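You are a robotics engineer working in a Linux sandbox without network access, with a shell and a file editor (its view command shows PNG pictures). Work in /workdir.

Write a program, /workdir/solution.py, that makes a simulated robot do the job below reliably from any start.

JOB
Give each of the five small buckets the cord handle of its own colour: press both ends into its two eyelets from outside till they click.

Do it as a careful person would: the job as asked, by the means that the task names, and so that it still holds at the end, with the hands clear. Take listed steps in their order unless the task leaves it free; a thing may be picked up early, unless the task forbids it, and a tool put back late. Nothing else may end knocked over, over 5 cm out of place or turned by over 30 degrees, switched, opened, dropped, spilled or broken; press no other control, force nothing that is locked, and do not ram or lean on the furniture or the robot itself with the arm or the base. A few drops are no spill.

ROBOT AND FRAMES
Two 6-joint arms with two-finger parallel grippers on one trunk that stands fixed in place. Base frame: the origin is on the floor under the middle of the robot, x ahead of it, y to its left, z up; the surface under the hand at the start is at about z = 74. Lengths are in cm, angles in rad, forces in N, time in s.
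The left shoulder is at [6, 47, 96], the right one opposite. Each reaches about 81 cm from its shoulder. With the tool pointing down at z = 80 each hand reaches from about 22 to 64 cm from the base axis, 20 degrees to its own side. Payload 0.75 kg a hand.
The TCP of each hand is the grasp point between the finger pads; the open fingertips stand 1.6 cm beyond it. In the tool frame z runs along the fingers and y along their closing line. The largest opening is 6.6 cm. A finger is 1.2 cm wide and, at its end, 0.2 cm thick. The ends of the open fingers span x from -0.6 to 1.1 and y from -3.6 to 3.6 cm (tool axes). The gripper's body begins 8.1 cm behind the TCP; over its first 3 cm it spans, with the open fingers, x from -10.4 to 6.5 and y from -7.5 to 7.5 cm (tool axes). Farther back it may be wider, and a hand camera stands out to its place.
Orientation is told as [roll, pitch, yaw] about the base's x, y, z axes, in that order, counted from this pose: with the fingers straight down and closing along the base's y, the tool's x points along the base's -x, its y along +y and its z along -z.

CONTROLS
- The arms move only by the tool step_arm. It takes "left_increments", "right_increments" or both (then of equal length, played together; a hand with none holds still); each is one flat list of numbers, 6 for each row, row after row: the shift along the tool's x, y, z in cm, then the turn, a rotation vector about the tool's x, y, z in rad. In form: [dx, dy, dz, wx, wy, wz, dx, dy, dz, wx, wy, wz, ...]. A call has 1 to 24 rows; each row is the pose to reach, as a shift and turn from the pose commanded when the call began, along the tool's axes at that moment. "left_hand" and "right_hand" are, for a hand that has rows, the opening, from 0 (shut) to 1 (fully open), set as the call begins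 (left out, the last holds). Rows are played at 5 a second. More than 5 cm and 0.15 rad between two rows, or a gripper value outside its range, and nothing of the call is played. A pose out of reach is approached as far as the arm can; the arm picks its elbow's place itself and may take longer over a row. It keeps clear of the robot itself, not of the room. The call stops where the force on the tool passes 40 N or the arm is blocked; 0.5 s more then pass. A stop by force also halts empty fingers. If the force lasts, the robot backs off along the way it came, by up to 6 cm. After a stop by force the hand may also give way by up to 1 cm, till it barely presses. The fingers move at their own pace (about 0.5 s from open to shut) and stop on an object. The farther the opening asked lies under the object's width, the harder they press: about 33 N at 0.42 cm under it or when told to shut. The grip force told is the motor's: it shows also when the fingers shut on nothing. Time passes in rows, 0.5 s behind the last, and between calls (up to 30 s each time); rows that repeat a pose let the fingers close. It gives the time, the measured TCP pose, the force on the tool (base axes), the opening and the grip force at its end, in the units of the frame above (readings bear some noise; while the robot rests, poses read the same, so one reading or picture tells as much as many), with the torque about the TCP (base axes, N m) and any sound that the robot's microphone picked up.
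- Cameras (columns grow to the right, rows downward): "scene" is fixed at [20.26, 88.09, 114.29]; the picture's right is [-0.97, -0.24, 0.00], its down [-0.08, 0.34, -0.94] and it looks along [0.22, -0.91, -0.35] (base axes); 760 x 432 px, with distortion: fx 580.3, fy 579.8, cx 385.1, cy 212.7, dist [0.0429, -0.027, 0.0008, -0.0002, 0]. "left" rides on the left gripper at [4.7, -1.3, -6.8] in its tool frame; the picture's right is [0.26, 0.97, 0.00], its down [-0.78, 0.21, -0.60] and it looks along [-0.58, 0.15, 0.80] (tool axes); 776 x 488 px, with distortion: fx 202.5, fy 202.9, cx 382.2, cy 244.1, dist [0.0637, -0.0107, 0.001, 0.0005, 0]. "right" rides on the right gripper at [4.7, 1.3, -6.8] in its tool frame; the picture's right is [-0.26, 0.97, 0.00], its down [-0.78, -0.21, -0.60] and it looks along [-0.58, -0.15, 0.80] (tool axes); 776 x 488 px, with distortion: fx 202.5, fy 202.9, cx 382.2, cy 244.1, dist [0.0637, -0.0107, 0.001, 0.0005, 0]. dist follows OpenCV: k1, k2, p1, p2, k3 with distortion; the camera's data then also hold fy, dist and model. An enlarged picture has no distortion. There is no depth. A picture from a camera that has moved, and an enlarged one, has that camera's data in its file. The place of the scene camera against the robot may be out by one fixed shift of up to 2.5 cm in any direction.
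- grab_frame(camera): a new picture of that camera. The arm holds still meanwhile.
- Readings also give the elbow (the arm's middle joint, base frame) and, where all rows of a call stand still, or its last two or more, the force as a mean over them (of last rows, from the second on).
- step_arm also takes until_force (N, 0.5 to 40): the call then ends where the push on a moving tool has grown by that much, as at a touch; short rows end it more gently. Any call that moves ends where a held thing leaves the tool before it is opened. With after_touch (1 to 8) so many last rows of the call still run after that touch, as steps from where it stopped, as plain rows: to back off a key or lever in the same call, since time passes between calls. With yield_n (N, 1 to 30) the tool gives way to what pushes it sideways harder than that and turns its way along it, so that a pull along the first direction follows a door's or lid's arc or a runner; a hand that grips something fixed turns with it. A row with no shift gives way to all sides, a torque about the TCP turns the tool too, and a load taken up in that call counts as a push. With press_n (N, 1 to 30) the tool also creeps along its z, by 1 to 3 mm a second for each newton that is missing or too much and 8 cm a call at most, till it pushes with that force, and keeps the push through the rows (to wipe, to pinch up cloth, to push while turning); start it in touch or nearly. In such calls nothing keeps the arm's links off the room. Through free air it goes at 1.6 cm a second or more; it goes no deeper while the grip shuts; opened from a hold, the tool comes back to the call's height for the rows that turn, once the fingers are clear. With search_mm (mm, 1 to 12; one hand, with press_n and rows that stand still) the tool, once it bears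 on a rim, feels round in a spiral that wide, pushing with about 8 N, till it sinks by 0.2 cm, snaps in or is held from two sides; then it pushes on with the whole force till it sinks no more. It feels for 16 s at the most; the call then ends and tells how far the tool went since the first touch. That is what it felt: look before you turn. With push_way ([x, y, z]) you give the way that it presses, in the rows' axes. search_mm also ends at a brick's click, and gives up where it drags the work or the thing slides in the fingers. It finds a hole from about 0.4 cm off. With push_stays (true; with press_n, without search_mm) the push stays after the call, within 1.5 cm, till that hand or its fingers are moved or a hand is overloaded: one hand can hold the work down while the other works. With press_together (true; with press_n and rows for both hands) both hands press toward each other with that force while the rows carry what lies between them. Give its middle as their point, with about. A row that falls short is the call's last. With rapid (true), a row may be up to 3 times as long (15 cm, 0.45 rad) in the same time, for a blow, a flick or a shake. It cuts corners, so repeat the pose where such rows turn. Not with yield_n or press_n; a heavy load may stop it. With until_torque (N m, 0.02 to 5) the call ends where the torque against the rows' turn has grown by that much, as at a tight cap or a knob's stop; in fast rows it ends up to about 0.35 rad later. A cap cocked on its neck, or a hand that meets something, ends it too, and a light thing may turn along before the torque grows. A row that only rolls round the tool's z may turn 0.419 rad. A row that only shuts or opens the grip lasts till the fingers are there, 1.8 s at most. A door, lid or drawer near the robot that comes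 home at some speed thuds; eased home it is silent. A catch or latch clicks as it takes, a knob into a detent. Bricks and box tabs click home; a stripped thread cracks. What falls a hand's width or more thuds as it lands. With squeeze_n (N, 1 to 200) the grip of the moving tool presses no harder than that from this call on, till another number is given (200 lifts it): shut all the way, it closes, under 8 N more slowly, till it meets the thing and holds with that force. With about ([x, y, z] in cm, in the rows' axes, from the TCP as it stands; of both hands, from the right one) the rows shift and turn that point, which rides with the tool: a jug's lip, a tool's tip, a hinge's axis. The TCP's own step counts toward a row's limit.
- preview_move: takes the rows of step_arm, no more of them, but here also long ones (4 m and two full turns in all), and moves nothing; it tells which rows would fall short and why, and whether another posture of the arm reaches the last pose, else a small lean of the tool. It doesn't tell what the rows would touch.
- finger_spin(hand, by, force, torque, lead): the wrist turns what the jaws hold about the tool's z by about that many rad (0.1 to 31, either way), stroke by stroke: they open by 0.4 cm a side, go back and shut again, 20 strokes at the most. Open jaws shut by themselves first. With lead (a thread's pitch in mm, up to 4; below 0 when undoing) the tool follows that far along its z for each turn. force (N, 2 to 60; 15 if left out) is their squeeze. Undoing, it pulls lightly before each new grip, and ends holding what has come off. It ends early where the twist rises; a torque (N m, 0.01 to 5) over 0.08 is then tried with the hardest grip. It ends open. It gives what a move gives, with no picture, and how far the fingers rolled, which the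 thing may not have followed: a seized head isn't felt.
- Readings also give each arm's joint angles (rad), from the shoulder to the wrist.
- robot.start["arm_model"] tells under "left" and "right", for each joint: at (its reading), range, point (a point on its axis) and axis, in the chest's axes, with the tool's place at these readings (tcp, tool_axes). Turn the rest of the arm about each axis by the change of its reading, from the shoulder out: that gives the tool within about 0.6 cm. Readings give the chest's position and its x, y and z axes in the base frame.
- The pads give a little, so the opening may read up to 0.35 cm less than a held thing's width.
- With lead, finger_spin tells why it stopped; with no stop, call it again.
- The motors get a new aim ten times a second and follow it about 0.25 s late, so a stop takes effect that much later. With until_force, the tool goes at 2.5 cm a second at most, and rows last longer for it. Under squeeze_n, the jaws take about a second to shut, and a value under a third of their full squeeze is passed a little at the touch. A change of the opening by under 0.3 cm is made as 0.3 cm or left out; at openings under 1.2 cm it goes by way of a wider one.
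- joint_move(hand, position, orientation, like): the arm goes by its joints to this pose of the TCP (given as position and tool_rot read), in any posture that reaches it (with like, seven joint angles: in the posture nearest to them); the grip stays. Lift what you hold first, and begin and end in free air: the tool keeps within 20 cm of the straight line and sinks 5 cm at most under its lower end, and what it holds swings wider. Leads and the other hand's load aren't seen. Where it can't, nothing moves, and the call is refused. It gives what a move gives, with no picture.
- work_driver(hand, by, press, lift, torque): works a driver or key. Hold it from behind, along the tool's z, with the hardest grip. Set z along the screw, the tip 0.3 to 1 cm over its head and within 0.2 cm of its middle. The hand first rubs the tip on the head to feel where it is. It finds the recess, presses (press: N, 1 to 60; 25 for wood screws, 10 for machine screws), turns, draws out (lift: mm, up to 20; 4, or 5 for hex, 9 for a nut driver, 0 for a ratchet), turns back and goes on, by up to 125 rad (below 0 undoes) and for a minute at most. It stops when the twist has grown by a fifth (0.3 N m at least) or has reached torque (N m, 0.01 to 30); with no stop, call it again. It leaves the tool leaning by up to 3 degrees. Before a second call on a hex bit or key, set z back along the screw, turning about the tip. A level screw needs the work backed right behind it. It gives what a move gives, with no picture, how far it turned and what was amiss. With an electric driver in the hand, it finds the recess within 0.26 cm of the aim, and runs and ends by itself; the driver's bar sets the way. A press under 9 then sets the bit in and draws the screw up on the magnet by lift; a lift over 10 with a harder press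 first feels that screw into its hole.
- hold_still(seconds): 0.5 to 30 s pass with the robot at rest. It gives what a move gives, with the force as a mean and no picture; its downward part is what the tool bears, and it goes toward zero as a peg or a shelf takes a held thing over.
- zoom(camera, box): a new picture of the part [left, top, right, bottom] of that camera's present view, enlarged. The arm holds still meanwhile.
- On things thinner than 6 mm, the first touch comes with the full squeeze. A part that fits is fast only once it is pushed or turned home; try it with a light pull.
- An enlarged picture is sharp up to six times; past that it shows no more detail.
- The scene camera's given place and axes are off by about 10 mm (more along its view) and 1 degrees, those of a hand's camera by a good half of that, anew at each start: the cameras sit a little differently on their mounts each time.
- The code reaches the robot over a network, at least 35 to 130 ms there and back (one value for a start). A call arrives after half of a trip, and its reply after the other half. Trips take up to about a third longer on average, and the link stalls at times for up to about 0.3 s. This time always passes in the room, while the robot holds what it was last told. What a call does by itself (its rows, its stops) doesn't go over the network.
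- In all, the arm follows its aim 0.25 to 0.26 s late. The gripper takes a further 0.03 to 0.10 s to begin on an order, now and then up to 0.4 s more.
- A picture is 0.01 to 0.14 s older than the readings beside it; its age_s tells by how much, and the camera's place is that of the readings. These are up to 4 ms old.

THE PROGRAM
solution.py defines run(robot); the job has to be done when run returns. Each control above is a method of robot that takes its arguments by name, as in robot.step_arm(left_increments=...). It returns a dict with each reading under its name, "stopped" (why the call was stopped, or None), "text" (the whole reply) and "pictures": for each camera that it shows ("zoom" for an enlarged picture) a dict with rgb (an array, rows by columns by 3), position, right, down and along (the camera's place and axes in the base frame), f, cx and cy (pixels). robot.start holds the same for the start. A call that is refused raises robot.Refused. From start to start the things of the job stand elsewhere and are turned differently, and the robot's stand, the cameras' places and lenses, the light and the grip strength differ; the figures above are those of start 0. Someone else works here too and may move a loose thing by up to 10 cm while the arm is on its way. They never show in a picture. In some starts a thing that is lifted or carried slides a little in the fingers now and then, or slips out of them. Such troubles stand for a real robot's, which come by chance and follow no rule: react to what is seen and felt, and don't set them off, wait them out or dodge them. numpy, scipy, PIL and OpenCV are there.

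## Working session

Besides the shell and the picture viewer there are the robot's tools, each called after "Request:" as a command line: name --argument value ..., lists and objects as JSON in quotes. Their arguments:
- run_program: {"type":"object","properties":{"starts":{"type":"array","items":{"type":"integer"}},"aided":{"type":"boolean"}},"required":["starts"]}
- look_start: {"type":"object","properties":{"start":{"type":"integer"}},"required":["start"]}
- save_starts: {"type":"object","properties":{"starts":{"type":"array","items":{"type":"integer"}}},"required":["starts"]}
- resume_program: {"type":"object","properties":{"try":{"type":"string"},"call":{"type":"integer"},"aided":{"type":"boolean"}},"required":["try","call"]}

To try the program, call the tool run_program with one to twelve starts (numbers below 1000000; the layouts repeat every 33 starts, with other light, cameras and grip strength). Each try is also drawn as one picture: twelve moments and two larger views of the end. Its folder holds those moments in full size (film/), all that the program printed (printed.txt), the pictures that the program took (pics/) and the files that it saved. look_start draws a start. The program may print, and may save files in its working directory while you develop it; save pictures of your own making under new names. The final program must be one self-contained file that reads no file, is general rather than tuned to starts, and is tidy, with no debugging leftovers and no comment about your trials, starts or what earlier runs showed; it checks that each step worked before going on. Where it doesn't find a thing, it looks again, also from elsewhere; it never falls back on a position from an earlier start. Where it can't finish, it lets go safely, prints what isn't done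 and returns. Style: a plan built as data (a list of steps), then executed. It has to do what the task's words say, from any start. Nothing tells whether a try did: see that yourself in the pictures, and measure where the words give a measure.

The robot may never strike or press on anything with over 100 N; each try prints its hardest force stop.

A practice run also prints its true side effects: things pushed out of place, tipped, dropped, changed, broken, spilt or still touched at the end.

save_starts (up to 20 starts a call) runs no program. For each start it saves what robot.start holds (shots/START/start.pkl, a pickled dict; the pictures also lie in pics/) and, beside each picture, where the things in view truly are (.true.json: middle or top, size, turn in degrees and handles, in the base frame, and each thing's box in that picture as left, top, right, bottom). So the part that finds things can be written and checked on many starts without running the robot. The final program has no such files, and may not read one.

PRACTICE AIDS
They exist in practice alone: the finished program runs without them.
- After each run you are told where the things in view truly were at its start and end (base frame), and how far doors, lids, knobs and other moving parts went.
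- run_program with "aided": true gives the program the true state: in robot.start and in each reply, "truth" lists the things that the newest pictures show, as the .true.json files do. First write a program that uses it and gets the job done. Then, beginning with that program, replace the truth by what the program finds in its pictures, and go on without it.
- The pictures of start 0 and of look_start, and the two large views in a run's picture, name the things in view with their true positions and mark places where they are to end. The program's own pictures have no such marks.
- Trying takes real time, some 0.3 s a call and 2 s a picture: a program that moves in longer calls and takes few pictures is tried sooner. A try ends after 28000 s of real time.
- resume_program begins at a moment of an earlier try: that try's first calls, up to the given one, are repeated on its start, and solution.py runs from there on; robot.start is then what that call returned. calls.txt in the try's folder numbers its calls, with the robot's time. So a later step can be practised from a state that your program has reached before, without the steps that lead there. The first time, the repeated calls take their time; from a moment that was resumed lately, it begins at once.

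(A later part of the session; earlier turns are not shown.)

```bash
cd /workdir && cat src/a_head.py src/b_arm.py
```

```text
from functools import cached_property
from itertools import product

import cv2
import numpy as np
from scipy import ndimage
from scipy.cluster.hierarchy import fcluster, linkage
from scipy.optimize import least_squares, linear_sum_assignment
from scipy.spatial.distance import cdist
from scipy.spatial.transform import Rotation

UP = np.array([0.0, 0.0, 1.0])
FINGERS_DOWN = np.diag([-1.0, 1.0, -1.0])


def unit(v):
    v = np.asarray(v, float)
    return v / np.maximum(np.linalg.norm(v, axis=-1, keepdims=True), 1e-9)


def turn(rotvec):
    return cv2.Rodrigues(np.asarray(rotvec, float))[0]


def turn_of(matrix):
    return Rotation.from_matrix(matrix).as_rotvec()


def wrap(angle):
    return (angle + np.pi) % (2 * np.pi) - np.pi


def heading(angle):
    return np.array([np.cos(angle), np.sin(angle), 0.0])


def bearing(v):
    return float(np.arctan2(v[1], v[0]))


def facing(yaw, pitch=0.0, roll=0.0):
    """Tool axes with the camera looking along yaw; pitch swings the fingertips that way."""
    return turn([0, 0, yaw]) @ turn([roll, 0, 0]) @ turn([0, -pitch, 0]) @ FINGERS_DOWN



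CLEAR_Z, HANGING_Z = 93.0, 121.0
PARKED = (30, 42, 102), 0.0, 0.0, 0.0
WAITING = (35, 38, 125), np.pi / 2, -0.2, -0.8


class Trouble(Exception):
    """A step did not work out."""


class Arm:
    """One arm with its hand camera. Poses are true ones: the readings, corrected by `bias`."""

    JOINTS = [0, 1, 3, 4, 5, 6]
    WITHOUT_SHOULDER, WITHOUT_WRIST = [1, 0, 1, 1, 1, 1], [1, 1, 1, 0, 0, 0]
    WIDE = 6.6
    GIVE = np.array([6.6, 3.0, 2.8, 12.8, 6.1, 15.0]) / 1e5

    def __init__(self, rig, side):
        self.rig, self.side = rig, side
        self.sign = 1 if side == "left" else -1
        model = rig.reading["arm_model"][side]
        at, points = np.array(model["at"])[self.JOINTS], np.array(model["point"])[self.JOINTS]
        links = np.diff(np.vstack([points[[1, 2, 4]], model["tcp"]]), axis=0)
        self.limits = np.array(model["range"])[self.JOINTS]
        self.shoulder = points[1] + rig.reading["chest position"]
        self.lengths = np.linalg.norm(links, axis=1)
        self.crook = np.arctan2(links[0] @ heading(-self.sign * at[0]), links[0, 2]) - at[1]
        self.limits[[2, 4], 0] = self.crook + 0.2, 0.15
        self.bias = np.zeros(6)
        self.aim = self.told
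        self.lag = np.array([[-2.5, 0, -7, -1, -5, -2], [2.5, 0, 6, 1, 2, 2]]) / 1000
        picture, (place, rot) = rig.reading["pictures"][side], self.told
        self.mount = (rot.T @ (picture["position"] - place),
                      turn(turn_of(rot.T @ np.array([picture[name] for name in ("right", "down", "along")]).T)))
        self.lens = View(picture, *self.mount)
        self.wood, self.plug, self.load, self.other = None, None, None, None

    def read(self, name):
        return np.array(self.rig.reading[f"{self.side}_{name}"], float)

    @property
    def width(self):
        return float(self.read("grip_width"))

    @property
    def told(self):
        return self.read("position"), Rotation.from_euler("xyz", self.read("tool_rot")).as_matrix() @ FINGERS_DOWN

    @property
    def joints(self):
        coarse = self.read("joint angles")[self.JOINTS]
        fine = self.inverse(*self.told)
        return coarse if fine is None else fine

    @property
    def pose(self):
        return self.pose_at(self.joints)

    def pose_at(self, joints):
        return self.chain(joints + self.bias)[:2]

    def chain(self, joints):
        """Place and axes of the tool, and a point on each joint's axis with that axis."""
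        spin = -self.sign * UP
        waist = turn(spin * joints[0])
        forearm = waist @ turn([0, joints[1] + joints[2], 0]) @ turn(spin * joints[3])
        rot = forearm @ turn([0, joints[4], 0]) @ turn(spin * joints[5])
        elbow = self.shoulder + waist @ turn([0, joints[1] + self.crook, 0])[:, 2] * self.lengths[0]
        wrist = elbow + forearm[:, 2] * self.lengths[1]
        return (wrist + rot[:, 2] * self.lengths[2], rot, np.array([self.shoulder, self.shoulder, elbow, wrist, wrist, wrist]),
                np.array([spin, waist[:, 1], waist[:, 1], forearm @ spin, forearm[:, 1], rot @ spin]))

    def inverse(self, place, rot):
        upper, lower, hand = self.lengths
        wrist = place - hand * rot[:, 2] - self.shoulder
        span = np.linalg.norm(wrist)
        if not 12 < span < upper + lower:
            return None
        slope = np.arccos(wrist[2] / span)
        first = slope - np.arccos((upper ** 2 + span ** 2 - lower ** 2) / (2 * upper * span)) - self.crook
        second = slope + np.arccos((lower ** 2 + span ** 2 - upper ** 2) / (2 * lower * span))
        rest = turn([0, -second, 0]) @ turn([0, 0, -bearing(wrist)]) @ rot
        return np.array([-self.sign * bearing(wrist), first, second - first, -self.sign * bearing(rest[:, 2]),
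                         np.arccos(np.clip(rest[2, 2], -1, 1)), -self.sign * np.arctan2(rest[2, 1], -rest[2, 0])])

    def posture(self, place, rot):
        """The joint readings that bring the tool to a pose, or None where it is out of reach."""
        joints = self.inverse(np.asarray(place, float), rot)
        return joints - self.bias if joints is not None and self.allows(joints - self.bias) else None

    def allows(self, joints):
        return joints is not None and ((joints > self.limits[:, 0] + 0.04) & (joints < self.limits[:, 1] - 0.04)).all()

    def strain(self, place, rot):
        """How ill a pose suits fine work: the arm stretched out, the wrist straight or a joint near its end."""
        joints = self.posture(place, rot)
        if joints is None:
            return np.inf
        return float(np.sum(np.maximum([(1.25 - joints[2]) / 0.22, (0.65 - joints[4]) / 0.13, (abs(joints[5]) - 2.5) / 0.15], 0) ** 2))

    def jacobian(self, joints, point):
        place, rot, points, axes = self.chain(joints + self.bias)
        return np.vstack([np.cross(axes, place + rot @ point - points).T, axes.T])

    def shifted(self, joints, point, shift, using):
        """Joint readings that shift a point of the tool by means of some joints, turning it as little as these can."""
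        for _ in range(12):
            jac = self.jacobian(joints, point) * using
            joints = joints + np.linalg.solve(jac.T @ jac + 0.1 * np.eye(6), jac[:3].T @ shift / 12)
        return joints

    def lead(self, joints, forward):
        """How far the order must lie ahead of each joint; forward is 0 where it turns back and 1 where it turns on."""
        place, _, points, _ = self.chain(joints)
        lever = np.linalg.norm((0.3 * points[2] + 0.45 * points[3] + 0.25 * place - self.shoulder)[:2])
        back, on = self.lag + np.outer([10 - 1.05 * lever, min(14, 30 - 0.45 * lever)], [0, 0.001, 0, 0, 0, 0])
        return back + forward * (on - back)

    def route(self, order, count):
        """Poses on the way to some joint angles: a straight line where the arm can follow one, the tool turning as the joints would."""
        start = self.inverse(*self.aim)
        start = self.joints if start is None else start
        parts = np.arange(1, count + 1) / count
        arc = [self.chain(start + part * (order - start))[:2] for part in parts]
        for part in (0.2, 0.4, 0.6, 0.8):
            between = start + part * (order - start)
            joints = self.inverse(self.aim[0] + part * (arc[-1][0] - self.aim[0]), self.chain(between)[1])
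            if not self.allows(joints) or np.abs(joints - between).max() > 0.8:
                return arc
        return [(self.aim[0] + part * (arc[-1][0] - self.aim[0]), rot) for part, (_, rot) in zip(parts, arc)]

    def rows_needed(self, order, pace):
        poses = [self.aim] + self.route(order, 12)
        steps = [max(np.linalg.norm(b[0] - a[0]) / pace, np.linalg.norm(turn_of(a[1].T @ b[1])) / 0.13) for a, b in zip(poses, poses[1:])]
        return max(1, int(np.ceil(12 * max(steps))))

    def go(self, place, rot, opening=None, **options):
        self.rig.go({self: (place, rot)}, opening, **options)

    def rise(self, level, **options):
        """Lifts the hand straight up, keeping its turn where the arm can."""
        place, rot = self.pose
        if place[2] < level - 1:
            goal = self.posture([*place[:2], level], rot)
            if goal is None or goal[2] < 0.6:
                goal = self.shifted(self.joints, np.zeros(3), (level - place[2]) * UP, self.WITHOUT_WRIST)
            self.rig.drive({self: goal}, **options)

    def travel(self, place, rot, opening=None):
        """Goes to a pose by a way that passes over the buckets."""
        self.rise(CLEAR_Z)
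        if place[2] < CLEAR_Z - 1:
            self.go([*place[:2], CLEAR_Z], rot, opening)
        self.go(place, rot, opening)

    def park(self):
        place, rot = self.mirrored(WAITING if self.plug else PARKED)
        if np.linalg.norm(self.pose[0] - place) > 3:
            self.rise(HANGING_Z if self.plug else CLEAR_Z, pace=2.5)
            self.go(place, rot, None if self.plug else self.WIDE, pace=3.0 if self.plug else 4.0)

    def mirrored(self, pose):
        """This arm's version of a pose that is given as the left hand's place, yaw, pitch and roll."""
        place, yaw, pitch, roll = pose
        return np.array(place, float) * [1, self.sign, 1], facing(yaw * self.sign, pitch, roll * self.sign)

    def grip(self, opening):
        self.rig.play({self: [self.aim] * 4}, opening)

    def at(self, point):
        place, rot = self.pose
        return place + rot @ point

    def view(self, picture, joints=None):
        return self.view_from(picture, *(self.pose if joints is None else self.pose_at(joints)))

    def view_from(self, picture, place, rot):
        view = View(picture, place + rot @ self.mount[0], rot @ self.mount[1], self.wood)
        for side in (-1, 1):
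            view.hide(place + (FINGER_HULL + [0, self.width / 2, 0]) * [1, side, 1] @ rot.T)
        return view

    def picture(self):
        return self.rig.robot.grab_frame(camera=self.side)["pictures"][self.side]

    def enlarged(self, point, span):
        """An enlarged picture that is about `span` cm high at a point."""
        place, rot = self.pose
        self.lens.place, self.lens.axes = place + rot @ self.mount[0], rot @ self.mount[1]
        depth, size = max((point - self.lens.place) @ self.lens.axes[:, 2], 3.0), self.lens.size
        half = np.clip(span * self.lens.focal[0] / depth / size[1], 1 / 5.5, 0.9) * size / 2
        middle = np.clip(self.lens.pixels(point), half, size - half)
        box = [int(round(v)) for v in np.r_[middle - half, middle + half]]
        return self.rig.robot.zoom(camera=self.side, box=box)["pictures"]["zoom"]

    def peer(self, point, span):
        return self.view(self.enlarged(point, span))


class Rig:
    """Both arms. Its moves take a dict from arm to goal, and play the arms together."""

    def __init__(self, robot):
        self.robot, self.reading, self.heard = robot, robot.start, ""
        self.arms = self.left, self.right = Arm(self, "left"), Arm(self, "right")
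        self.left.other, self.right.other = self.right, self.left

    def free_arms(self):
        return [arm for arm in self.arms if not arm.plug]

    def holders(self):
        return [arm for arm in self.arms if arm.plug]

    def take(self, reply):
        self.reading = reply
        self.heard += " " + str(reply.get("heard") or "")
        if reply.get("heard"): note("HEARD", reply["heard"])

    def wait(self, seconds):
        self.take(self.robot.hold_still(seconds=seconds))

    def play(self, routes, opening=None):
        for first in range(0, max(len(poses) for poses in routes.values()), 24):
            orders = {}
            for arm, poses in routes.items():
                place, rot = arm.aim
                rows = [np.r_[rot.T @ (p - place), turn_of(rot.T @ r)] for p, r in poses[first:first + 24]]
                orders[f"{arm.side}_increments"] = np.ravel(rows).tolist()
                if opening is not None:
                    orders[f"{arm.side}_hand"] = opening / arm.WIDE
            self.take(self.robot.step_arm(**orders))
            for arm, poses in routes.items():
                arm.aim = poses[first:first + 24][-1]
            if self.reading["stopped"]:
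                for arm in self.arms:
                    arm.aim = arm.told
                raise Trouble(f"a move was stopped: {self.reading['stopped']}")
            if "out of reach" in self.reading["text"]: note("REACH", [l for l in self.reading["text"].split("\n") if "out of reach" in l])

    def command(self, orders, opening=None, pace=4.0, least=3):
        count = max(least, *(arm.rows_needed(order, pace) for arm, order in orders.items()))
        self.play({arm: arm.route(order, count) for arm, order in orders.items()}, opening)

    def drive(self, goals, opening=None, **options):
        """Goes to the given joint readings, leading each joint by the lag that its friction has shown."""
        forward = {arm: np.clip((goal - arm.joints) / 0.003, -1, 1) / 2 + 0.5 for arm, goal in goals.items()}
        self.command({arm: goal + arm.lead(goal, forward[arm]) for arm, goal in goals.items()}, opening, **options)
        for arm, goal in goals.items():
            if np.linalg.norm(arm.read("contact_force")) < 7:
                arm.lag += 0.15 * np.clip(goal - arm.joints, -0.008, 0.008) * [forward[arm] < 0.25, forward[arm] > 0.75]
            note("  to", arm.side, arm.pose_at(goal)[0].round(1), "err", (arm.pose[0] - arm.pose_at(goal)[0]).round(2), "F", arm.read("contact_force"), "w", arm.width)

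    def go(self, poses, opening=None, **options):
        goals = {arm: arm.posture(*pose) for arm, pose in poses.items()}
        for arm, goal in goals.items():
            if goal is None:
                raise Trouble(f"the {arm.side} hand cannot reach {np.round(poses[arm][0], 1)}")
        self.drive(goals, opening, **options)

    def nudge(self, targets):
        """Brings a point of each tool to a near place, sparing the shoulder, whose friction is the largest."""
        self.drive({arm: arm.shifted(arm.joints, point, place - arm.at(point), arm.WITHOUT_SHOULDER)
                    for arm, (point, place) in targets.items()}, least=4)
```

```bash
cd /workdir && cat src/c_view.py src/d_see.py
```

```text
class View:
    """A picture and the camera that took it."""

    def __init__(self, picture, place, axes, wood=None):
        self.rgb = np.asarray(picture["rgb"], np.float32)
        self.place, self.axes, self.wood = place, axes, wood
        self.focal = np.array([picture["f"], picture.get("fy", picture["f"])], float)
        self.middle = np.array([picture["cx"], picture["cy"]], float) - 0.5
        self.dist = np.array(picture.get("dist", np.zeros(5)), float)
        self.size = np.array(self.rgb.shape[1::-1])
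        self.hidden = np.zeros(self.rgb.shape[:2], np.float32)

    @cached_property
    def smooth(self):
        return blur(self.rgb, 0.7)

    @cached_property
    def white(self):
        return np.sqrt(np.minimum.reduce(cv2.split(self.smooth)))

    def match(self, colour):
        return likeness(self.smooth, self.wood, colour)

    def pixels(self, points):
        local = (np.asarray(points, float) - self.place) @ self.axes
        flat = local[..., :2] / np.maximum(local[..., 2:], 1e-3)
        if self.dist.any():
            k1, k2, p1, p2, _ = self.dist
            x, y = flat[..., 0], flat[..., 1]
            r2 = np.minimum(x * x + y * y, 5.0)
            gain = 1 + k1 * r2 + k2 * r2 * r2 + 2 * (p1 * np.clip(y, -3, 3) + p2 * np.clip(x, -3, 3))
            flat = np.stack([x * gain + p2 * r2, y * gain + p1 * r2], -1)
        return flat * self.focal + self.middle

    def hide(self, corners):
        """Marks the pixels behind a convex body."""
        parts = np.linspace(0, 1, 9)[:, None, None, None]
        points = (corners * parts + corners[:, None] * (1 - parts)).reshape(-1, 3)
        points = points[unit(points - self.place) @ self.axes[:, 2] > 0.15]
        if len(points):
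            cv2.fillConvexPoly(self.hidden, cv2.convexHull(self.pixels(points).round().astype(np.int32)), 1)

    def shows(self, pixels, border=2):
        return ((pixels > border) & (pixels < self.size - 1 - border)).all(-1)

    def clear(self, pixels):
        return self.shows(pixels) & (sample(self.hidden, pixels) < 0.01)


def sample(image, pixels):
    """Interpolated values of an image at an array of pixel places."""
    flat = np.clip(pixels, -1e4, 1e4).reshape(-1, 2).astype(np.float32)
    padded = np.resize(flat, (-(-len(flat) // 1024), 1024, 2))
    values = cv2.remap(image, padded, None, cv2.INTER_LINEAR, borderMode=cv2.BORDER_REPLICATE)
    return values.reshape((-1,) + image.shape[2:])[:len(flat)].reshape(pixels.shape[:-1] + image.shape[2:])


def blur(image, sigma):
    return cv2.GaussianBlur(image.astype(np.float32), (0, 0), sigma)


def across(tangents):
    return unit(np.stack([tangents[..., 1], -tangents[..., 0]], -1))


def nearest_edges(image, pixels, normals, reach):
    """Where the image falls off most steeply along each outward normal, and how steeply."""
    steps = np.arange(-reach - 1.0, reach + 1.01, 0.5)
    values = sample(image, pixels[:, None] + normals[:, None] * steps[:, None])
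    fall = values[:, :-4] - values[:, 4:]
    if fall.ndim == 3:
        fall = np.linalg.norm(fall, axis=2)
    steps = steps[2:-2]
    best = (fall * (1 - 0.4 * (steps / reach) ** 2)).argmax(1)
    strength = fall[np.arange(len(best)), best]
    peak = np.maximum(fall - 0.6 * strength[:, None], 1e-9) * (np.abs(steps - steps[best, None]) < 2.1)
    return pixels + normals * ((peak @ steps) / peak.sum(1))[:, None], strength


TABLE_Z = 74.0
RIM_HEIGHT, RIM_RADIUS, RIM_ROLL = 10.55, 6.06, 0.17
RIM_Z, FOOT_RADIUS = TABLE_Z + RIM_HEIGHT, 4.5
EYE_OUT, EYE_DROP, EYE_RADIUS, HOLE_RADIUS = 5.98, 1.32, 0.735, 0.28
PLUG_RADIUS, PIN_LENGTH = 0.63, 0.7
PLUG_BODY = [(0.0, 0.577), (-0.06, 0.627), (-1.4, 0.627), (-2.0, 0.34)]
PLUG_BARB = [(0.7, 0.098), (0.43, 0.225)]
TINTS = {"green": (-0.7, 0.35), "yellow": (0.0, 0.8), "orange": (0.5, 0.4), "purple": (0.17, -0.95), "black": (-0.15, -0.33)}
GREY = np.array(TINTS["black"])
FINGER_EDGE = np.array([[1.03, 1.32, -1.0], [0.505, 0.16, 1.6], [0.505, -0.005, 1.6], [-0.5, -0.005, 1.6], [-1.41, 0.247, -1.0]])
FINGER_HULL = np.array([[0.56, -0.04, 1.66], [-0.56, -0.04, 1.66], [0.56, 0.25, 1.66], [1.7, 2.6, -3.0], [1.9, 4.0, -3.2], [2.1, 5.2, -4.4],
                        [2.4, 7.5, -6.5], [2.4, 0.88, -7.5], [-3.3, 0.75, -6.3], [-3.3, 1.1, -10.0], [-3.3, 7.5, -10.0]])


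def finger_outline(view, width):
    """Pixels and outward normals along the edges of both open fingers; the view is in tool axes."""
    points, tangents = [], []
    for side in (-1, 1):
        corners = (FINGER_EDGE + [0, width / 2, 0]) * [1, side, 1]
        for a, b, count in zip(corners, corners[1:], (12, 1, 5, 12)):
            points.append(a + np.outer((np.arange(count) + 0.5) / count, b - a))
            tangents.append(np.tile(side * unit(a - b), (count, 1)))
    points, tangents = np.vstack(points), np.vstack(tangents)
    pixels = view.pixels(points)
    return points, pixels, across(view.pixels(points + 0.01 * tangents) - pixels)


def fit_mount(pictures, place, axes, width):
    """The camera's true seat on the hand, from the fingers in some pictures of one field of view."""
    view = View(pictures[0], place, axes)
    images = [blur(picture["rgb"], 0.6) for picture in pictures]
    dark = -np.sqrt(np.mean([2 * image.max(2) - image.min(2) for image in images], 0) + 10)
    scale = view.focal[0] / 200
    points, _, normals = finger_outline(view, width)
    shifts = np.mgrid[-1.8:1.8:0.12, -1.8:1.8:0.12, -1.8:1.8:0.12].reshape(3, -1).T
    pixels, soft = view.pixels(points - shifts[:, None]), blur(dark, scale)
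    score = np.minimum(sample(soft, pixels - 2 * scale * normals) - sample(soft, pixels + 2 * scale * normals), 3)
    guess = np.r_[shifts[score.mean(1).argmax()], 0, 0, 0]

    def outline(x):
        view.place, view.axes = place + x[:3], turn(x[3:]) @ axes
        return finger_outline(view, width)[1:]

    for reach in (5 * scale, 3 * scale, 2):
        pixels, normals = outline(guess)
        edges = nearest_edges(dark, pixels, normals, reach)[0] + 0.4 * normals
        fit = least_squares(lambda x: np.r_[3 * ((outline(x)[0] - edges) * normals).sum(1), x[:3], 200 * x[3:]], guess, loss="soft_l1")
        guess = fit.x
    return place + guess[:3], turn(guess[3:]) @ axes


def tint(rgb):
    """Colour without brightness: log ratios of red to green and of green to blue."""
    logs = np.log(np.asarray(rgb, np.float32) + 12)
    return logs[..., :2] - logs[..., 1:]


def plan_grid(low, high, step, level):
    x, y = np.meshgrid(np.arange(low[0], high[0], step), np.arange(low[1], high[1], step), indexing="ij")
    return np.stack([x, y, np.full_like(x, level)], -1)


def circle(centre, radius, count=48):
    angles = np.arange(count) * 2 * np.pi / count
    outward = np.stack([np.cos(angles), np.sin(angles), 0 * angles], -1)
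    return centre + radius * outward, outward


def find_rims(view, low=(20, -65), high=(75, 65)):
    """Middles of the white bucket mouths in a view from above, best first."""
    step = 0.2
    grid = plan_grid(np.array(low) - 7, np.array(high) + 7, step, TABLE_Z + RIM_HEIGHT)
    pixels = view.pixels(grid)
    seen = view.clear(pixels) & (unit(view.place - grid)[..., 2] > 0.3)
    white = blur(sample(view.white, pixels), 1.0)
    grey = np.linalg.norm(tint(sample(view.rgb, pixels)) - view.wood - GREY, axis=-1) < 0.19
    slope = np.stack(np.gradient(white), -1) * ndimage.binary_erosion(seen, iterations=2)[..., None]
    slope *= ndimage.binary_dilation(grey, iterations=3)[..., None]
    steep = np.linalg.norm(slope, axis=-1)
    radii = RIM_RADIUS * np.array([0.88, 0.94, 1.0, 1.06, 1.12])
    votes = np.zeros((len(radii),) + white.shape, np.float32)
    for outward in circle(0, 1, 36)[1][:, :2]:
        fall = -slope @ outward
        edge = cv2.dilate((np.clip(fall / 0.25, 0, 1) * (fall > 0.9 * steep)).astype(np.float32), np.ones((3, 3)))
        for layer, radius in zip(votes, radii):
            layer += np.roll(edge, tuple(np.round(-outward * radius / step).astype(int)), (0, 1)) / 36
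    inside = cv2.blur((grey & seen).astype(np.float32), (35, 35))
    best = blur(votes.max(0), 0.7) * (inside > 0.55)
    found = []
    while best.max() > 0.5:
        cell = np.unravel_index(best.argmax(), best.shape)
        found.append((grid[cell], radii[votes[:, cell[0], cell[1]].argmax()]))
        best[np.linalg.norm(grid - grid[cell], axis=-1) < 9] = 0
    return found


def rim_outline(view, centre, rot, count=48):
    """Pixels and outward normals along the outside of a bucket's rolled rim."""
    ring, outward = circle(0, RIM_RADIUS - RIM_ROLL, count)
    points, tangents = centre + ring @ rot.T, np.cross(UP, outward) @ rot.T
    sideways = unit(np.cross(tangents, view.place - points))
    pixels = view.pixels(points + RIM_ROLL * sideways)
    return pixels, across(pixels - view.pixels(points + RIM_ROLL * sideways + 0.01 * tangents))


def fit_rim(view, centre, radius=RIM_RADIUS):
    """Middle and upward axis of a bucket's rim, and the share of its outline that was found."""
    start = view.place + (centre - view.place) * RIM_RADIUS / radius
    guess = np.zeros(5)
    scale = view.focal[0] / np.linalg.norm(start - view.place)

    def outline(x):
        return rim_outline(view, start + x[:3], turn([x[3], x[4], 0]))

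    for reach in (0.7 * scale, 0.4 * scale, 0.25 * scale):
        pixels, normals = outline(guess)
        edges, strength = nearest_edges(view.white, pixels, normals, max(2, round(reach)))
        edges -= 0.3 * normals
        good = view.clear(edges + 2 * normals) & view.clear(edges - 2 * normals) & (strength > 0.6)
        fit = least_squares(lambda x: np.r_[2 * ((outline(x)[0] - edges) * normals).sum(1)[good], x[:3] * 0.5, x[3:] * 10],
                            guess, loss="cauchy" if reach < 0.5 * scale else "soft_l1")
        guess = fit.x
    return start + guess[:3], turn([guess[3], guess[4], 0])[:, 2], np.sum(np.abs(fit.fun[:-5]) < 2) / len(edges)


def likeness(rgb, wood, colour):
    """How much each pixel looks like a thing of this colour, from 0 to 1."""
    (u, v), (a, b) = np.moveaxis(tint(rgb) - np.float32(wood), -1, 0), TINTS[colour]
    along = (a * u + b * v) / (a * a + b * b)
    cosine = along * np.sqrt((a * a + b * b) / (u * u + v * v + 1e-9))
    score = np.clip((along - 0.25) / 0.4, 0, 1) * np.clip((cosine - 0.82) / 0.1, 0, 1)
    if colour == "black":
        score *= np.clip((125 - rgb[..., 1]) / 30, 0, 1) * np.clip((1.9 - along) / 0.4, 0, 1)
    elif colour == "purple":
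        score *= np.clip((along - 0.42) / 0.15, 0, 1)
    return score


def wall_colours(view, centre):
    """The share of a bucket's wall that is seen in each of the colours."""
    outward = np.tile(circle(0, 1)[1], (5, 1))
    drop = np.repeat(np.arange(2.0, 7.0), 48)[:, None]
    points = centre + outward * (RIM_RADIUS - 0.2 - 0.13 * drop) - drop * UP
    pixels = view.pixels(points)
    seen = view.clear(pixels) & ((unit(view.place - points) * (outward - 0.13 * UP)).sum(1) > 0.15)
    return np.array([np.mean(likeness(sample(view.smooth, pixels), view.wood, colour) * seen) for colour in TINTS])


def lathe(profile, count=32):
    """Points on a round solid about the x axis; the profile lists (x, radius)."""
    angles = np.arange(count) * 2 * np.pi / count
    return np.vstack([np.stack([np.full(count, x), r * np.cos(angles), r * np.sin(angles)], 1) for x, r in profile])


def silhouette(view, place, rot, solid, count):
    """Evenly spread points of a convex solid that lie on its outline, and their outward normals in the picture."""
    pixels = view.pixels(place + solid @ rot.T)
    hull = cv2.convexHull(pixels.astype(np.float32), returnPoints=False)[:, 0]
    hull = np.r_[hull, hull[0]]
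    length = np.r_[0, np.cumsum(np.linalg.norm(np.diff(pixels[hull], axis=0), axis=1) + 1e-6)]
    marks = (np.arange(count) + 0.5) / count * length[-1]
    k = np.searchsorted(length, marks) - 1
    part = ((marks - length[k]) / (length[k + 1] - length[k]))[:, None]
    return solid[hull[k]] * (1 - part) + solid[hull[k + 1]] * part, across(pixels[hull[k + 1]] - pixels[hull[k]])


def axes_along(direction, up=UP):
    x = unit(direction)
    y = unit(np.cross(up, x))
    return np.stack([x, y, np.cross(x, y)], 1)


def fit_solid(view, place, rot, edges_of, reaches, slack):
    """Moves a round solid till its outline lies on the picture's edges.

    edges_of(place, rot, reach) gives model points, normals, edge pixels and which of them count. slack is the
    expected error along the solid's x, y, z and about its y and z. Returns place, axes and the number of edges that fit.
    """
    guess, fitting = np.zeros(5), 0

    def pose(x):
        return place + rot @ x[:3], rot @ turn([0, x[3], x[4]])

    for reach in reaches:
        points, normals, edges, good = edges_of(*pose(guess), reach)

        def misfit(x):
            p, r = pose(x)
            errors = ((view.pixels(p + points @ r.T) - edges) * normals).sum(1)[good] / max(0.8, reach / 5)
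            return np.r_[np.sign(errors) * np.sqrt(np.log1p(errors ** 2)), x / slack]

        fit = least_squares(misfit, guess, x_scale=slack, max_nfev=25)
        guess, fitting = fit.x, int(np.sum(np.abs(fit.fun[:-5]) < 1.3))
    return *pose(guess), fitting


def plug_score(view, match, places, rot):
    """How well a plug fits at each of these places of its front face; match is the likeness picture."""
    middle = places.mean(0)
    rim, normals = silhouette(view, middle, rot, lathe(PLUG_BODY), 20)
    centre = np.array([-0.9, 0, 0])
    body = np.vstack([centre + (rim - centre) * 0.75, centre + (rim[::2] - centre) * 0.35])
    beside = np.linalg.norm(rim[:, 1:], axis=1) > 0.45
    around = (rim + unit(rim - centre) * 0.3)[beside]
    cord = np.array([[-2.3, 0, 0], [-2.6, 0, 0], [-2.9, 0, -0.1]])
    ahead = np.array([[1.4, 0, 0], [1.7, 0, 0], [2.0, 0, -0.1]])

    def mean(points, unseen):
        pixels = view.pixels(places[:, None] + points @ rot.T)
        return np.where(view.clear(pixels), sample(match, pixels), unseen).mean(1)

    return mean(body, 0.4) - mean(around, 0.3) + 0.15 * (mean(cord, 0.5) - mean(ahead, 0.3) - 1)


def find_plugs(view, match, low, high, level=TABLE_Z + PLUG_RADIUS):
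    """Cord ends of one colour as (score, front face, axes), best first."""
    step = 0.1
    grid = plan_grid(low, high, step, level)
    pixels = view.pixels(grid)
    seen = view.clear(pixels) & (unit(view.place - grid)[..., 2] > 0.4)
    mask = ndimage.binary_closing((sample(match, pixels) > 0.45) & seen, iterations=2)
    depth = cv2.distanceTransform(mask.astype(np.uint8), cv2.DIST_L2, 5) * step
    depth *= ndimage.maximum_filter(depth, 21) < 1.3
    depth = blur(depth, 2)
    offsets = np.mgrid[-0.6:0.61:0.15, -0.3:0.31:0.15, 0:1].reshape(3, -1).T + [0.8, 0, 0]
    found = []
    while depth.max() > 0.33 and len(found) < 12:
        spot = grid[np.unravel_index(depth.argmax(), depth.shape)]
        depth[np.abs(grid - spot).max(-1) < 1.3] = 0
        options = []
        for yaw in np.arange(24) * np.pi / 12:
            rot = turn([0, 0, yaw])
            scores = plug_score(view, match, spot + offsets @ rot.T, rot)
            options.append((float(scores.max()), spot + rot @ offsets[scores.argmax()], rot))
        found.append(max(options, key=lambda option: option[0]))
    return sorted((f for f in found if f[0] > 0.45), key=lambda f: -f[0])


def fit_plug(view, colour, place, rot, slack=(0.6, 0.6, 0.6, 0.06, 0.3)):
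    """The exact pose of a plug in a close view."""
    match = blur(view.match(colour), 1.0)
    scale = view.focal[0] / np.linalg.norm(place - view.place)

    def edges_of(p, r, reach):
        body, body_normals = silhouette(view, p, r, lathe(PLUG_BODY), 48)
        barb, barb_normals = silhouette(view, p, r, lathe(PLUG_BARB), 16)
        outline = view.pixels(p + body @ r.T)
        free = (((view.pixels(p + barb @ r.T)[:, None] - outline) * body_normals).sum(2).max(1) > 0.06 * scale) & (barb[:, 0] > 0.44)
        points, normals = np.vstack([body, barb[free]]), np.vstack([body_normals, barb_normals[free]])
        edges, strength = nearest_edges(match if reach > 3.5 else view.smooth / 40, view.pixels(p + points @ r.T), normals, reach)
        return points, normals, edges, (strength > 0.2) & view.clear(edges + 2 * normals)

    return fit_solid(view, place, rot, edges_of, (max(4, round(0.25 * scale)), max(4, round(0.12 * scale)), 4, 3, 3), np.array(slack))


def eyelet_score(view, places, rots):
    """How much the picture looks like a white washer with a dark hole at each pose (x points out of the bucket)."""
    def ring(radius, count):
        pixels = view.pixels(places[:, None] + np.einsum("...ij,kj->...ki", rots, lathe([(0, radius)], count)))
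        return sample(view.white, pixels), view.clear(pixels)

    hole, hole_seen = ring(0.12, 16)
    (inner, _), (outer, seen) = ring(0.42, 16), ring(0.57, 16)
    wall, wall_seen = ring(0.88, 16)
    face = np.minimum(inner, outer)
    over_hole = np.clip((face - hole) / (0.35 * face + 0.5), -1, 1) * (seen & hole_seen)
    over_wall = np.clip((face - wall) / (0.3 * face + 0.5), -1, 1) * (seen & wall_seen)
    return 0.55 * over_hole.mean(1) + 0.45 * over_wall.mean(1)


def find_eyelet(view, centre, axis):
    """The best place for an eyelet on the side of a bucket that faces the camera: score, place, axes."""
    outward = circle(0, 1, 360)[1]
    outward = unit(outward - np.outer(outward @ axis, axis))
    places = centre + EYE_OUT * outward - EYE_DROP * axis
    shown = (unit(view.place - places) * outward).sum(1) > 0.2
    if not shown.any():
        return 0.0, None, None
    rots = np.stack([outward, np.cross(axis, outward), np.tile(axis, (360, 1))], 2)[shown]
    lifts = np.arange(-0.6, 0.61, 0.1)
    places, rots = (places[shown] + lifts[:, None, None] * axis).reshape(-1, 3), np.tile(rots, (len(lifts), 1, 1))
    scores = eyelet_score(view, places, rots)
    return float(scores.max()), places[scores.argmax()], rots[scores.argmax()]


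def fit_eyelet(view, place, rot, search=2.0, slack=(0.6, 0.6, 0.6, 0.1, 0.2)):
    """The exact pose of an eyelet that lies within `search` cm of a place, and the number of edges that fit."""
    sight = axes_along(place - view.place, view.axes[:, 1])
    span = np.arange(-search, search + 0.01, 0.08)
    places = place + np.stack(np.meshgrid([-slack[0], 0.0, slack[0]], span, span), -1).reshape(-1, 3) @ sight.T
    place = places[eyelet_score(view, places, rot).argmax()]
    white = view.white ** 2
    scale = view.focal[0] / np.linalg.norm(place - view.place)

    def edges_of(p, r, reach):
        rim, rim_normals = silhouette(view, p, r, lathe([(0, EYE_RADIUS)], 64), 48)
        hole, hole_normals = silhouette(view, p, r, lathe([(0.07, HOLE_RADIUS)]), 20)
        sharp = unit(rim @ r.T) @ unit(view.place - p) < 0.1
        points, normals = np.vstack([rim[sharp], hole]), np.vstack([rim_normals[sharp], -hole_normals])
        edges, strength = nearest_edges(white, view.pixels(p + points @ r.T), normals, reach)
        return points, normals, edges, (strength > 8) & view.clear(edges + 2 * normals) & view.clear(edges - 2 * normals)

    return fit_solid(view, place, rot, edges_of, (max(3, round(0.12 * scale)), max(3, round(0.06 * scale)), 3, 3), np.array(slack))



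def edge_field(view, sigma):
    """Direction and sureness of the colour edges, as the cosine and sine of twice their normal's angle."""
    down, right = np.gradient(blur(np.sqrt(view.rgb + 8), sigma), axis=(0, 1))
    xx, yy, xy = (right * right).sum(2), (down * down).sum(2), (right * down).sum(2)
    return (np.dstack([xx - yy, 2 * xy]) / (xx + yy + 3 * np.median(xx + yy) + 0.03 / sigma ** 2)[..., None]).astype(np.float32)


def fit_held(views, place, rot, slack):
    """Pose and score of the plug between the fingers, by an evolving crowd of guesses; the views are in tool axes."""
    random = np.random.default_rng(0)
    slack = np.array(slack)

    def outline(guess):
        at, axes = place + guess[:3], rot @ turn([0, *guess[3:]])
        parts = [silhouette(views[-1], at, axes, lathe(profile), count) for profile, count in ((PLUG_BODY, 44), (PLUG_BODY[-1:], 18), (PLUG_BARB, 14))]
        edge, barb = (views[-1].pixels(at + parts[k][0] @ axes.T) for k in (0, 2))
        shown = ((barb[:, None] - edge) * parts[0][1]).sum(2).max(1) > 2
        points, normals = (np.vstack([body, back, pin[shown]]) for body, back, pin in zip(*parts))
        free = (np.abs(points[:, 1]) < 0.5) | ((at + points @ axes.T)[:, 0] > 0.5)
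        return points[free], np.stack([normals[:, 0] ** 2 - normals[:, 1] ** 2, 2 * normals.prod(1)], 1)[free]

    def score(guesses, fields, points, doubled):
        axes = rot @ Rotation.from_rotvec(guesses[:, 2:] * [0, 1, 1]).as_matrix()
        moved = place + guesses[:, None, :3] + points @ axes.transpose(0, 2, 1)
        fits = [(sample(field, view.pixels(moved)) * doubled).sum((1, 2)) for view, field in zip(views, fields)]
        return np.mean(fits, 0) / len(points) - 0.012 * ((guesses / slack) ** 2).sum(1)

    crowd = np.vstack([np.zeros(5), random.normal(size=(4000, 5)) * slack * 1.3])
    for sigma, count in ((4.0, 300), (2.2, 200), (1.3, 60)):
        model = [edge_field(view, sigma) for view in views], *outline(crowd[0])
        scores = score(crowd, *model)
        crowd, scores = crowd[np.argsort(-scores)[:count]], -np.sort(-scores)[:count]
        for _ in range(20):
            steps = (random.permutation(crowd) - random.permutation(crowd)) * random.random((count, 1)) ** 2
            trials = crowd + steps + random.normal(size=crowd.shape) * 0.002 * sigma
            results = score(trials, *model)
            crowd, scores = np.where((results > scores)[:, None], trials, crowd), np.maximum(results, scores)
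        crowd = crowd[np.argsort(-scores)]
    return place + crowd[0, :3], rot @ turn([0, *crowd[0, 3:]]), float(scores.max())
```

```bash
cd /workdir && cat src/e_survey.py src/f_plan.py
```

```text
BUCKET_VIEWS = [((40, 32, 103), 0.0, 0.45, 0.0), ((42, 10, 103), 0.0, 0.45, 0.0)]
CORD_VIEWS = [((34, 8, 103), 0.0, 0.0, 0.0), ((34, 38, 103), 0.0, 0.0, 0.0)]
MIDDLE_VIEWS = [((34, 6, 103), -0.4, 0.0, 0.0)]
SIDE_VIEWS = [((37, 52, 102), 0.0, 0.0, 0.0), ((42, 38, 98), -1.6, 0.0, 0.0), ((42, 12, 98), -1.6, 0.0, 0.0), ((42, 24, 98), 1.3, 0.0, 0.0)]


class Bucket:
    """What is known of one bucket and of the cord of its colour."""

    def __init__(self, colour):
        self.colour = colour
        self.place, self.angle, self.home, self.work_roll = None, 0.0, None, None
        self.ends, self.cord, self.seated = [], np.zeros((0, 3)), 0

    def stands_at(self, place):
        if self.place is None or np.linalg.norm((place - self.place)[:2]) > 2:
            self.work_roll = None
        self.place = np.r_[place[:2], RIM_Z]

    def eyelet(self, toward):
        """Place and axes of the eyelet that faces most nearly along a direction."""
        outward = heading(self.angle) * np.sign(heading(self.angle) @ toward)
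        return self.place + EYE_OUT * outward - EYE_DROP * UP, axes_along(outward)


def wood_tint(views):
    """The table's own colour in this camera."""
    grid = plan_grid((30, -40), (50, 40), 0.5, TABLE_Z)
    tints = np.vstack([tint(sample(v.rgb, v.pixels(grid)))[v.clear(v.pixels(grid))] for v in views])
    return np.median(tints[tints[:, 1] > 0.15], 0)


def group_labels(places, distance):
    if len(places) < 2:
        return np.zeros(len(places), int)
    return fcluster(linkage(np.array(places)[:, :2], "average"), distance, "distance") - 1


def rims_in(view):
    fits = [fit_rim(view, centre, radius) for centre, radius in find_rims(view)]
    return [(centre, axis) for centre, axis, share in fits if share > 0.6]


def calibrate(rig, shots):
    """Finds the joint errors with which all views agree on where the buckets stand."""
    sightings = []
    for arm, picture, joints in shots:
        place, rot = arm.pose_at(joints)
        sightings += [(arm, joints, rot.T @ (centre - place), rot.T @ axis, centre) for centre, axis in rims_in(arm.view(picture, joints))]
    if len(sightings) < 5:
        raise Trouble("too few buckets were seen")
    seen = np.array([sighting[4] for sighting in sightings])
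    groups = group_labels(seen, 7)

    def misfit(x):
        rig.left.bias, rig.right.bias = x[:6], x[6:12]
        errors = [x[:12] / np.tile([0.02, 0.02, 0.02, 0.04, 0.04, 0.06], 2)]
        for (arm, joints, centre, axis, _), group in zip(sightings, groups):
            place, rot = arm.pose_at(joints)
            rim = np.r_[x[12 + 2 * group:14 + 2 * group], RIM_Z]
            errors += [(place + rot @ centre - rim) / (0.1 + 0.005 * np.linalg.norm(centre)), (rot @ axis)[:2] / 0.02]
        return np.concatenate(errors)

    start = np.r_[np.zeros(12), np.ravel([seen[groups == group, :2].mean(0) for group in range(groups.max() + 1)])]
    misfit(least_squares(misfit, start, loss="soft_l1").x)


class Scene:
    """The table and the things on it, as last seen."""

    def __init__(self, rig):
        self.rig = rig
        self.buckets = [Bucket(colour) for colour in TINTS]
        self.near, self.sides, self.far = None, None, None

    def standing(self, but=None):
        return [bucket for bucket in self.buckets if bucket.place is not None and bucket is not but]

    def shoot(self, poses):
        shots = []
        for arm in self.rig.free_arms():
            arm.other.park()
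            for pose in poses:
                arm.travel(*arm.mirrored(pose), Arm.WIDE)
                shots.append((arm, arm.picture(), arm.joints))
        return shots

    def survey(self):
        """Calibrates both hands and maps the table."""
        shots = self.shoot(BUCKET_VIEWS + CORD_VIEWS + SIDE_VIEWS)
        for arm in self.rig.arms:
            own = [(picture, joints) for owner, picture, joints in shots if owner is arm]
            arm.mount = fit_mount([picture for picture, _ in own], *arm.mount, arm.width)
            arm.wood = wood_tint([arm.view(*shot) for shot in own])
        calibrate(self.rig, shots)
        views = [arm.view(picture, joints) for arm, picture, joints in shots]
        self.map_buckets(views)
        self.map_edges([self.hide_buckets(view) for view in views])
        self.map_cords(views)

    def look_again(self, poses):
        views = [arm.view(picture, joints) for arm, picture, joints in self.shoot(poses)]
        self.map_buckets(views)
        self.map_cords(views)

    def map_edges(self, views):
        grid = plan_grid((12, -80), (82, 80), 0.5, TABLE_Z)
        votes = np.zeros(grid.shape[:2])
        for view in views:
            pixels = view.pixels(grid)
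            wooden = (tint(sample(view.rgb, pixels)) - view.wood > 0.6 * GREY).all(-1)
            votes += view.clear(pixels) * (wooden - 0.5) * unit(view.place - grid)[..., 2] ** 4
        wooden = np.sign(votes)
        near = np.cumsum(wooden[:70, 80:-80].mean(1)).argmin()
        across_table = np.cumsum(wooden[near + 4:near + 50].mean(0) - 0.05)
        self.near, self.sides = grid[near, 0, 0], grid[0, [across_table[:160].argmin(), 160 + across_table[160:].argmax()], 1]
        ends = grid[near + np.cumsum(wooden[near:] + 0.1, 0).argmax(0), 0, 0]
        on_table = (grid[0, :, 1] > self.sides[0] + 4) & (grid[0, :, 1] < self.sides[1] - 4)
        self.far = grid[0, on_table, 1], ndimage.minimum_filter(ndimage.median_filter(ends[on_table], 25), 9)

    def map_buckets(self, views):
        sightings = [(centre, wall_colours(view, centre), np.linalg.norm(centre - view.place) ** -3) for view in views for centre, _ in rims_in(view)]
        if not sightings:
            return
        centres, colours, weights = map(np.array, zip(*sightings))
        groups = group_labels(centres, 7)
        members = [groups == group for group in range(groups.max() + 1)]
        votes = np.array([colours[member].sum(0) / (colours[member].sum() + 0.02) for member in members])
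        for group, index in zip(*linear_sum_assignment(-votes)):
            if votes[group, index] > 0.4:
                self.buckets[index].stands_at(np.average(centres[members[group]], 0, weights[members[group]]))

    def hide_buckets(self, view):
        """Marks what the buckets cover in a view, so that their walls are not taken for cords."""
        for bucket in self.standing():
            outline = np.vstack([circle(bucket.place, RIM_RADIUS + 0.5, 16)[0], circle(bucket.place - RIM_HEIGHT * UP, FOOT_RADIUS + 0.6, 16)[0]])
            view.hide(outline)
        return view

    def map_cords(self, views):
        low, high = (self.near - 1, self.sides[0] + 1), (max(bucket.place[0] for bucket in self.standing()) + 4, self.sides[1] - 1)
        grid = plan_grid(low, high, 0.2, TABLE_Z + 0.3)
        views = [self.hide_buckets(view) for view in views]
        steepness = np.array([view.clear(view.pixels(grid)) * unit(view.place - grid)[..., 2] for view in views])
        for bucket in self.buckets:
            lying, found = np.zeros(grid.shape[:2], bool), []
            for view, steep in zip(views if not bucket.seated else [], steepness):
                match = view.match(bucket.colour)
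                lying |= (sample(match, view.pixels(grid)) > 0.4) & (steep > np.maximum(0.4, steepness.max(0) - 0.02))
                found += find_plugs(view, match, np.maximum(low, view.place[:2] - 30), np.minimum(high, view.place[:2] + 30))
            groups = group_labels([place - rot[:, 0] for _, place, rot in found], 1.6)
            ends = [[end for end, label in zip(found, groups) if label == group] for group in set(groups)]
            ends.sort(key=lambda sightings: -sum((score - 0.4) ** 2 for score, _, _ in sightings))
            bucket.ends = [max(sightings, key=lambda end: end[0])[1:] for sightings in ends[:2]]
            bucket.cord = grid[lying & (grid[..., 0] > self.near + 1.5)]


FINGER_SECTIONS = [(1.6, -0.55, 0.55, 0.25), (0.3, -1.0, 0.8, 0.8), (-1.0, -1.4, 1.05, 1.35), (-2.0, -1.8, 1.4, 2.0),
                   (-3.0, -2.1, 1.7, 2.6), (-4.5, -2.7, 2.1, 3.6), (-6.3, -3.3, 2.3, 4.0)]
HAND_BOXES = [((-3, -7.5, -11), (3, 7.5, -8.1)), ((-10.5, -2.5, -14), (-3, 2.5, -10)), ((3, -3, -12), (7, 3, -6.3))]
PLUG_OPENING, WALL_OPENING = 2.8, 2.8
GRASP, SLOPE = np.array([-1.1, 0.0, 1.25]), 0.2
WORK_ROLL = 0.25


def hand_points(opening):
    """Points all over the fingers and the gripper's body, in tool axes."""
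    fingers = [(x, side * (opening / 2 + thick * share), z) for z, back, front, thick in FINGER_SECTIONS
               for side in (-1, 1) for x, share in ((back, 0.3), (0, 1), (front, 1))]
    return np.vstack([fingers] + [list(product(*(np.linspace(a, b, int((b - a) / 2) + 2) for a, b in zip(*box)))) for box in HAND_BOXES])


OPEN_HAND, SHUT_HAND = hand_points(PLUG_OPENING), hand_points(1.0)


def crowding(gap, wanted=2.0, least=0.4):
    return np.inf if gap < least else 2 * max(0.0, wanted - gap) ** 2


def cheapest(options):
    """The option whose first item, its cost, is lowest; None if none is possible."""
    return min((option for option in options if np.isfinite(option[0])), key=lambda option: option[0], default=None)


def gaps(scene, points, but=None):
    """How far points keep from the buckets and from what stands behind them."""
    x, y, z = np.moveaxis(points, -1, 0)
    gap = np.interp(y, *scene.far) - x + 0.25 * (z - TABLE_Z)
    for bucket in scene.standing(but):
        gap = np.minimum(gap, np.maximum(np.hypot(x - bucket.place[0], y - bucket.place[1]) - RIM_RADIUS, z - RIM_Z - RIM_ROLL))
        for side in (-7.5, 7.5) if bucket.seated else ():
            plug = bucket.place + side * heading(bucket.angle)
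            gap = np.minimum(gap, np.maximum(np.hypot(x - plug[0], y - plug[1]) - 1.2, z - RIM_Z))
    return gap


def hand_gap(scene, arm, place, rot, hand=OPEN_HAND, but=None):
    """The room round a hand, which also has to keep out of the other arm's corner."""
    points = place + hand @ rot.T
    return min(gaps(scene, points, but).min(), (arm.sign * points[:, 1]).min() + 32)


def plan_pick(scene, bucket, ends, arms, but=None):
    """The best way to take a cord end: cost, arm, end, pitch, roll."""
    options = []
    strange = np.vstack([other.cord for other in scene.buckets if other is not bucket])
    for end, arm in product(ends, arms):
        local = (strange - end[0]) @ end[1] + [1.0, 0, 0]
        clutter = min(12.0, 0.2 * np.sum((np.abs(local[:, 0]) < 1.3) & (np.abs(local[:, 1]) < 1.9)))
        handover = np.clip(arm.sign * bucket.place[1], 0, 8)
        for pitch, roll in product((SLOPE, 0.1, 0.3), (0, -0.15, 0.15, -0.3, 0.3, -0.42, 0.42)):
            place, rot = plug_grasp(*end, pitch, roll)
            cost = arm.strain(place, rot) + 0.3 * arm.strain([*place[:2], CLEAR_Z], rot) + crowding(hand_gap(scene, arm, place, rot, but=but))
            options.append((cost + clutter + handover + 10 * abs(pitch - SLOPE) + 25 * roll ** 2, arm, end, pitch, roll))
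    return cheapest(options)


def plug_grasp(place, axes, pitch, roll):
    """The tool's pose for holding a plug that has its front face at a place."""
    rot = facing(bearing(axes[:, 0]), pitch + np.arcsin(axes[2, 0]), roll)
    return place - rot @ GRASP, rot


def standing_costs(scene, bucket, places):
    """How ill each place suits a bucket: near an edge, near other buckets, or on cords."""
    room = gaps(scene, places, bucket) - RIM_RADIUS
    edge = np.minimum.reduce([places[:, 0] - scene.near, places[:, 1] - scene.sides[0], scene.sides[1] - places[:, 1]]) - FOOT_RADIUS
    costs = np.where((room < 0.8) | (edge < 1.5), np.inf, 2 * np.maximum(2 - room, 0) ** 2 + 0.3 * np.maximum(5 - edge, 0) ** 2)
    for other in scene.buckets:
        if len(other.cord):
            costs += np.minimum(0.15 * (cdist(places[:, :2], other.cord[:, :2]) < FOOT_RADIUS + 0.7).sum(1), 6)
        for place, axes in other.ends:
            costs += 15 * np.clip(FOOT_RADIUS + 2.6 - np.linalg.norm((places - place + 0.7 * axes[:, 0])[:, :2], axis=1), 0, 2)
    return costs


def plan_work_spot(scene, bucket):
    """Where both hands can best get at a bucket's eyelets: cost, place, angle, roll of the hands."""
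    places = plan_grid((scene.near + 6, -21), (55, 21.1), 1.0, RIM_Z).reshape(-1, 3)
    costs = standing_costs(scene, bucket, places) + 0.004 * places[:, 1] ** 2
    best = (np.inf,)
    for index in np.argsort(costs):
        if costs[index] >= best[0]:
            break
        for skew, roll in product((0, -0.3, 0.3), (-WORK_ROLL, WORK_ROLL)):
            cost = costs[index] + 10 * skew ** 2
            for arm in scene.rig.arms:
                outward = arm.sign * heading(np.pi / 2 + skew)
                place, rot = plug_grasp(places[index] + EYE_OUT * outward - EYE_DROP * UP, axes_along(-outward), SLOPE, roll)
                cost += arm.strain(place, rot)
                if cost < best[0]:
                    loop = place + np.array([3.5 * outward, 6 * outward]) - UP
                    cost += crowding(min(hand_gap(scene, arm, place + 2 * outward, rot, but=bucket), gaps(scene, loop, bucket).min()))
            best = cheapest([best, (cost, places[index], np.pi / 2 + skew, roll)]) or best
    return cheapest([best])


def plan_way(scene, bucket, goal, swing):
    """A bucket's way between the others, by one corner: cost, and the places and turns at the corner and the end."""
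    corners = plan_grid((scene.near + 5, scene.sides[0] + 6), (58, scene.sides[1] - 6), 2.0, RIM_Z).reshape(-1, 1, 3)
    corners = np.vstack([corners, [[(bucket.place + goal) / 2]]])
    parts = np.linspace(0, 1, 21)[1:, None]
    path = np.hstack([bucket.place + parts * (corners - bucket.place), corners + parts * (goal - corners)])
    length = np.linalg.norm(corners - bucket.place, axis=2) + np.linalg.norm(corners - goal, axis=2)
    room = gaps(scene, path, bucket) - RIM_RADIUS
    least = min(0.5, gaps(scene, bucket.place, bucket) - RIM_RADIUS - 0.1)
    costs = np.where(room.min(1) < least, np.inf, 0.05 * length[:, 0] + 3 * (np.maximum(2.5 - room, 0) ** 2).mean(1))
    options = []
    for share in (0.5, 0.0, 1.0):
        angles = bucket.angle + swing * np.r_[share * parts[:, 0], share + (1 - share) * parts[:, 0]]
        lobes = 7.5 * np.array([heading(angle) for angle in angles])
        plugs = np.minimum(gaps(scene, path + lobes, bucket), gaps(scene, path - lobes, bucket))
        total = costs + 3 * bool(bucket.seated) * (np.maximum(2.5 - plugs, 0) ** 2).mean(1)
        options.append((total.min(), [(corners[total.argmin(), 0], share * swing), (goal, swing)]))
    return options


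def wall_grasp(centre, angle, side, pitch):
    """The tool's pose for holding a bucket by its wall."""
    return centre + 5.8 * heading(angle) - 0.7 * UP, facing(angle + side * np.pi / 2, pitch, side * 0.12)


def plan_carry(scene, bucket, arms, goal, swings):
    """The best way to carry a bucket to a place, turning it by one of some angles: cost, arm, grasp, way."""
    best = (np.inf,)
    for swing, (base, way), arm in ((s, way, arm) for s in swings for way in plan_way(scene, bucket, goal, s) for arm in arms):
        for offset, side, pitch in product((0.7, 1.1, 1.57, 2.05, 2.45, -0.7, -1.1, -1.57, -2.05, -2.45), (-1, 1), (0.0, 0.25, 0.5)):
            cost, rolls = base + swings[swing] + 2 * abs(pitch - 0.25), []
            for (centre, turned), hand in zip([(bucket.place, 0.0)] + way, (OPEN_HAND, SHUT_HAND, OPEN_HAND)):
                if cost >= best[0]:
                    break
                place, rot = wall_grasp(centre, bucket.angle + offset + turned, side, pitch)
                cost += 0.6 * arm.strain(place, rot) + 0.2 * arm.strain([*place[:2], CLEAR_Z], rot)
                if cost < best[0]:
                    cost += crowding(hand_gap(scene, arm, place, rot, hand, bucket))
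                    rolls.append(arm.sign * (arm.posture(place, rot) @ [-1, 0, 0, 0, 0, 1]) - turned)
            if cost < best[0] and np.ptp(rolls) < np.pi:
                best = cost, arm, (offset, side, pitch), way
    return cheapest([best])
```

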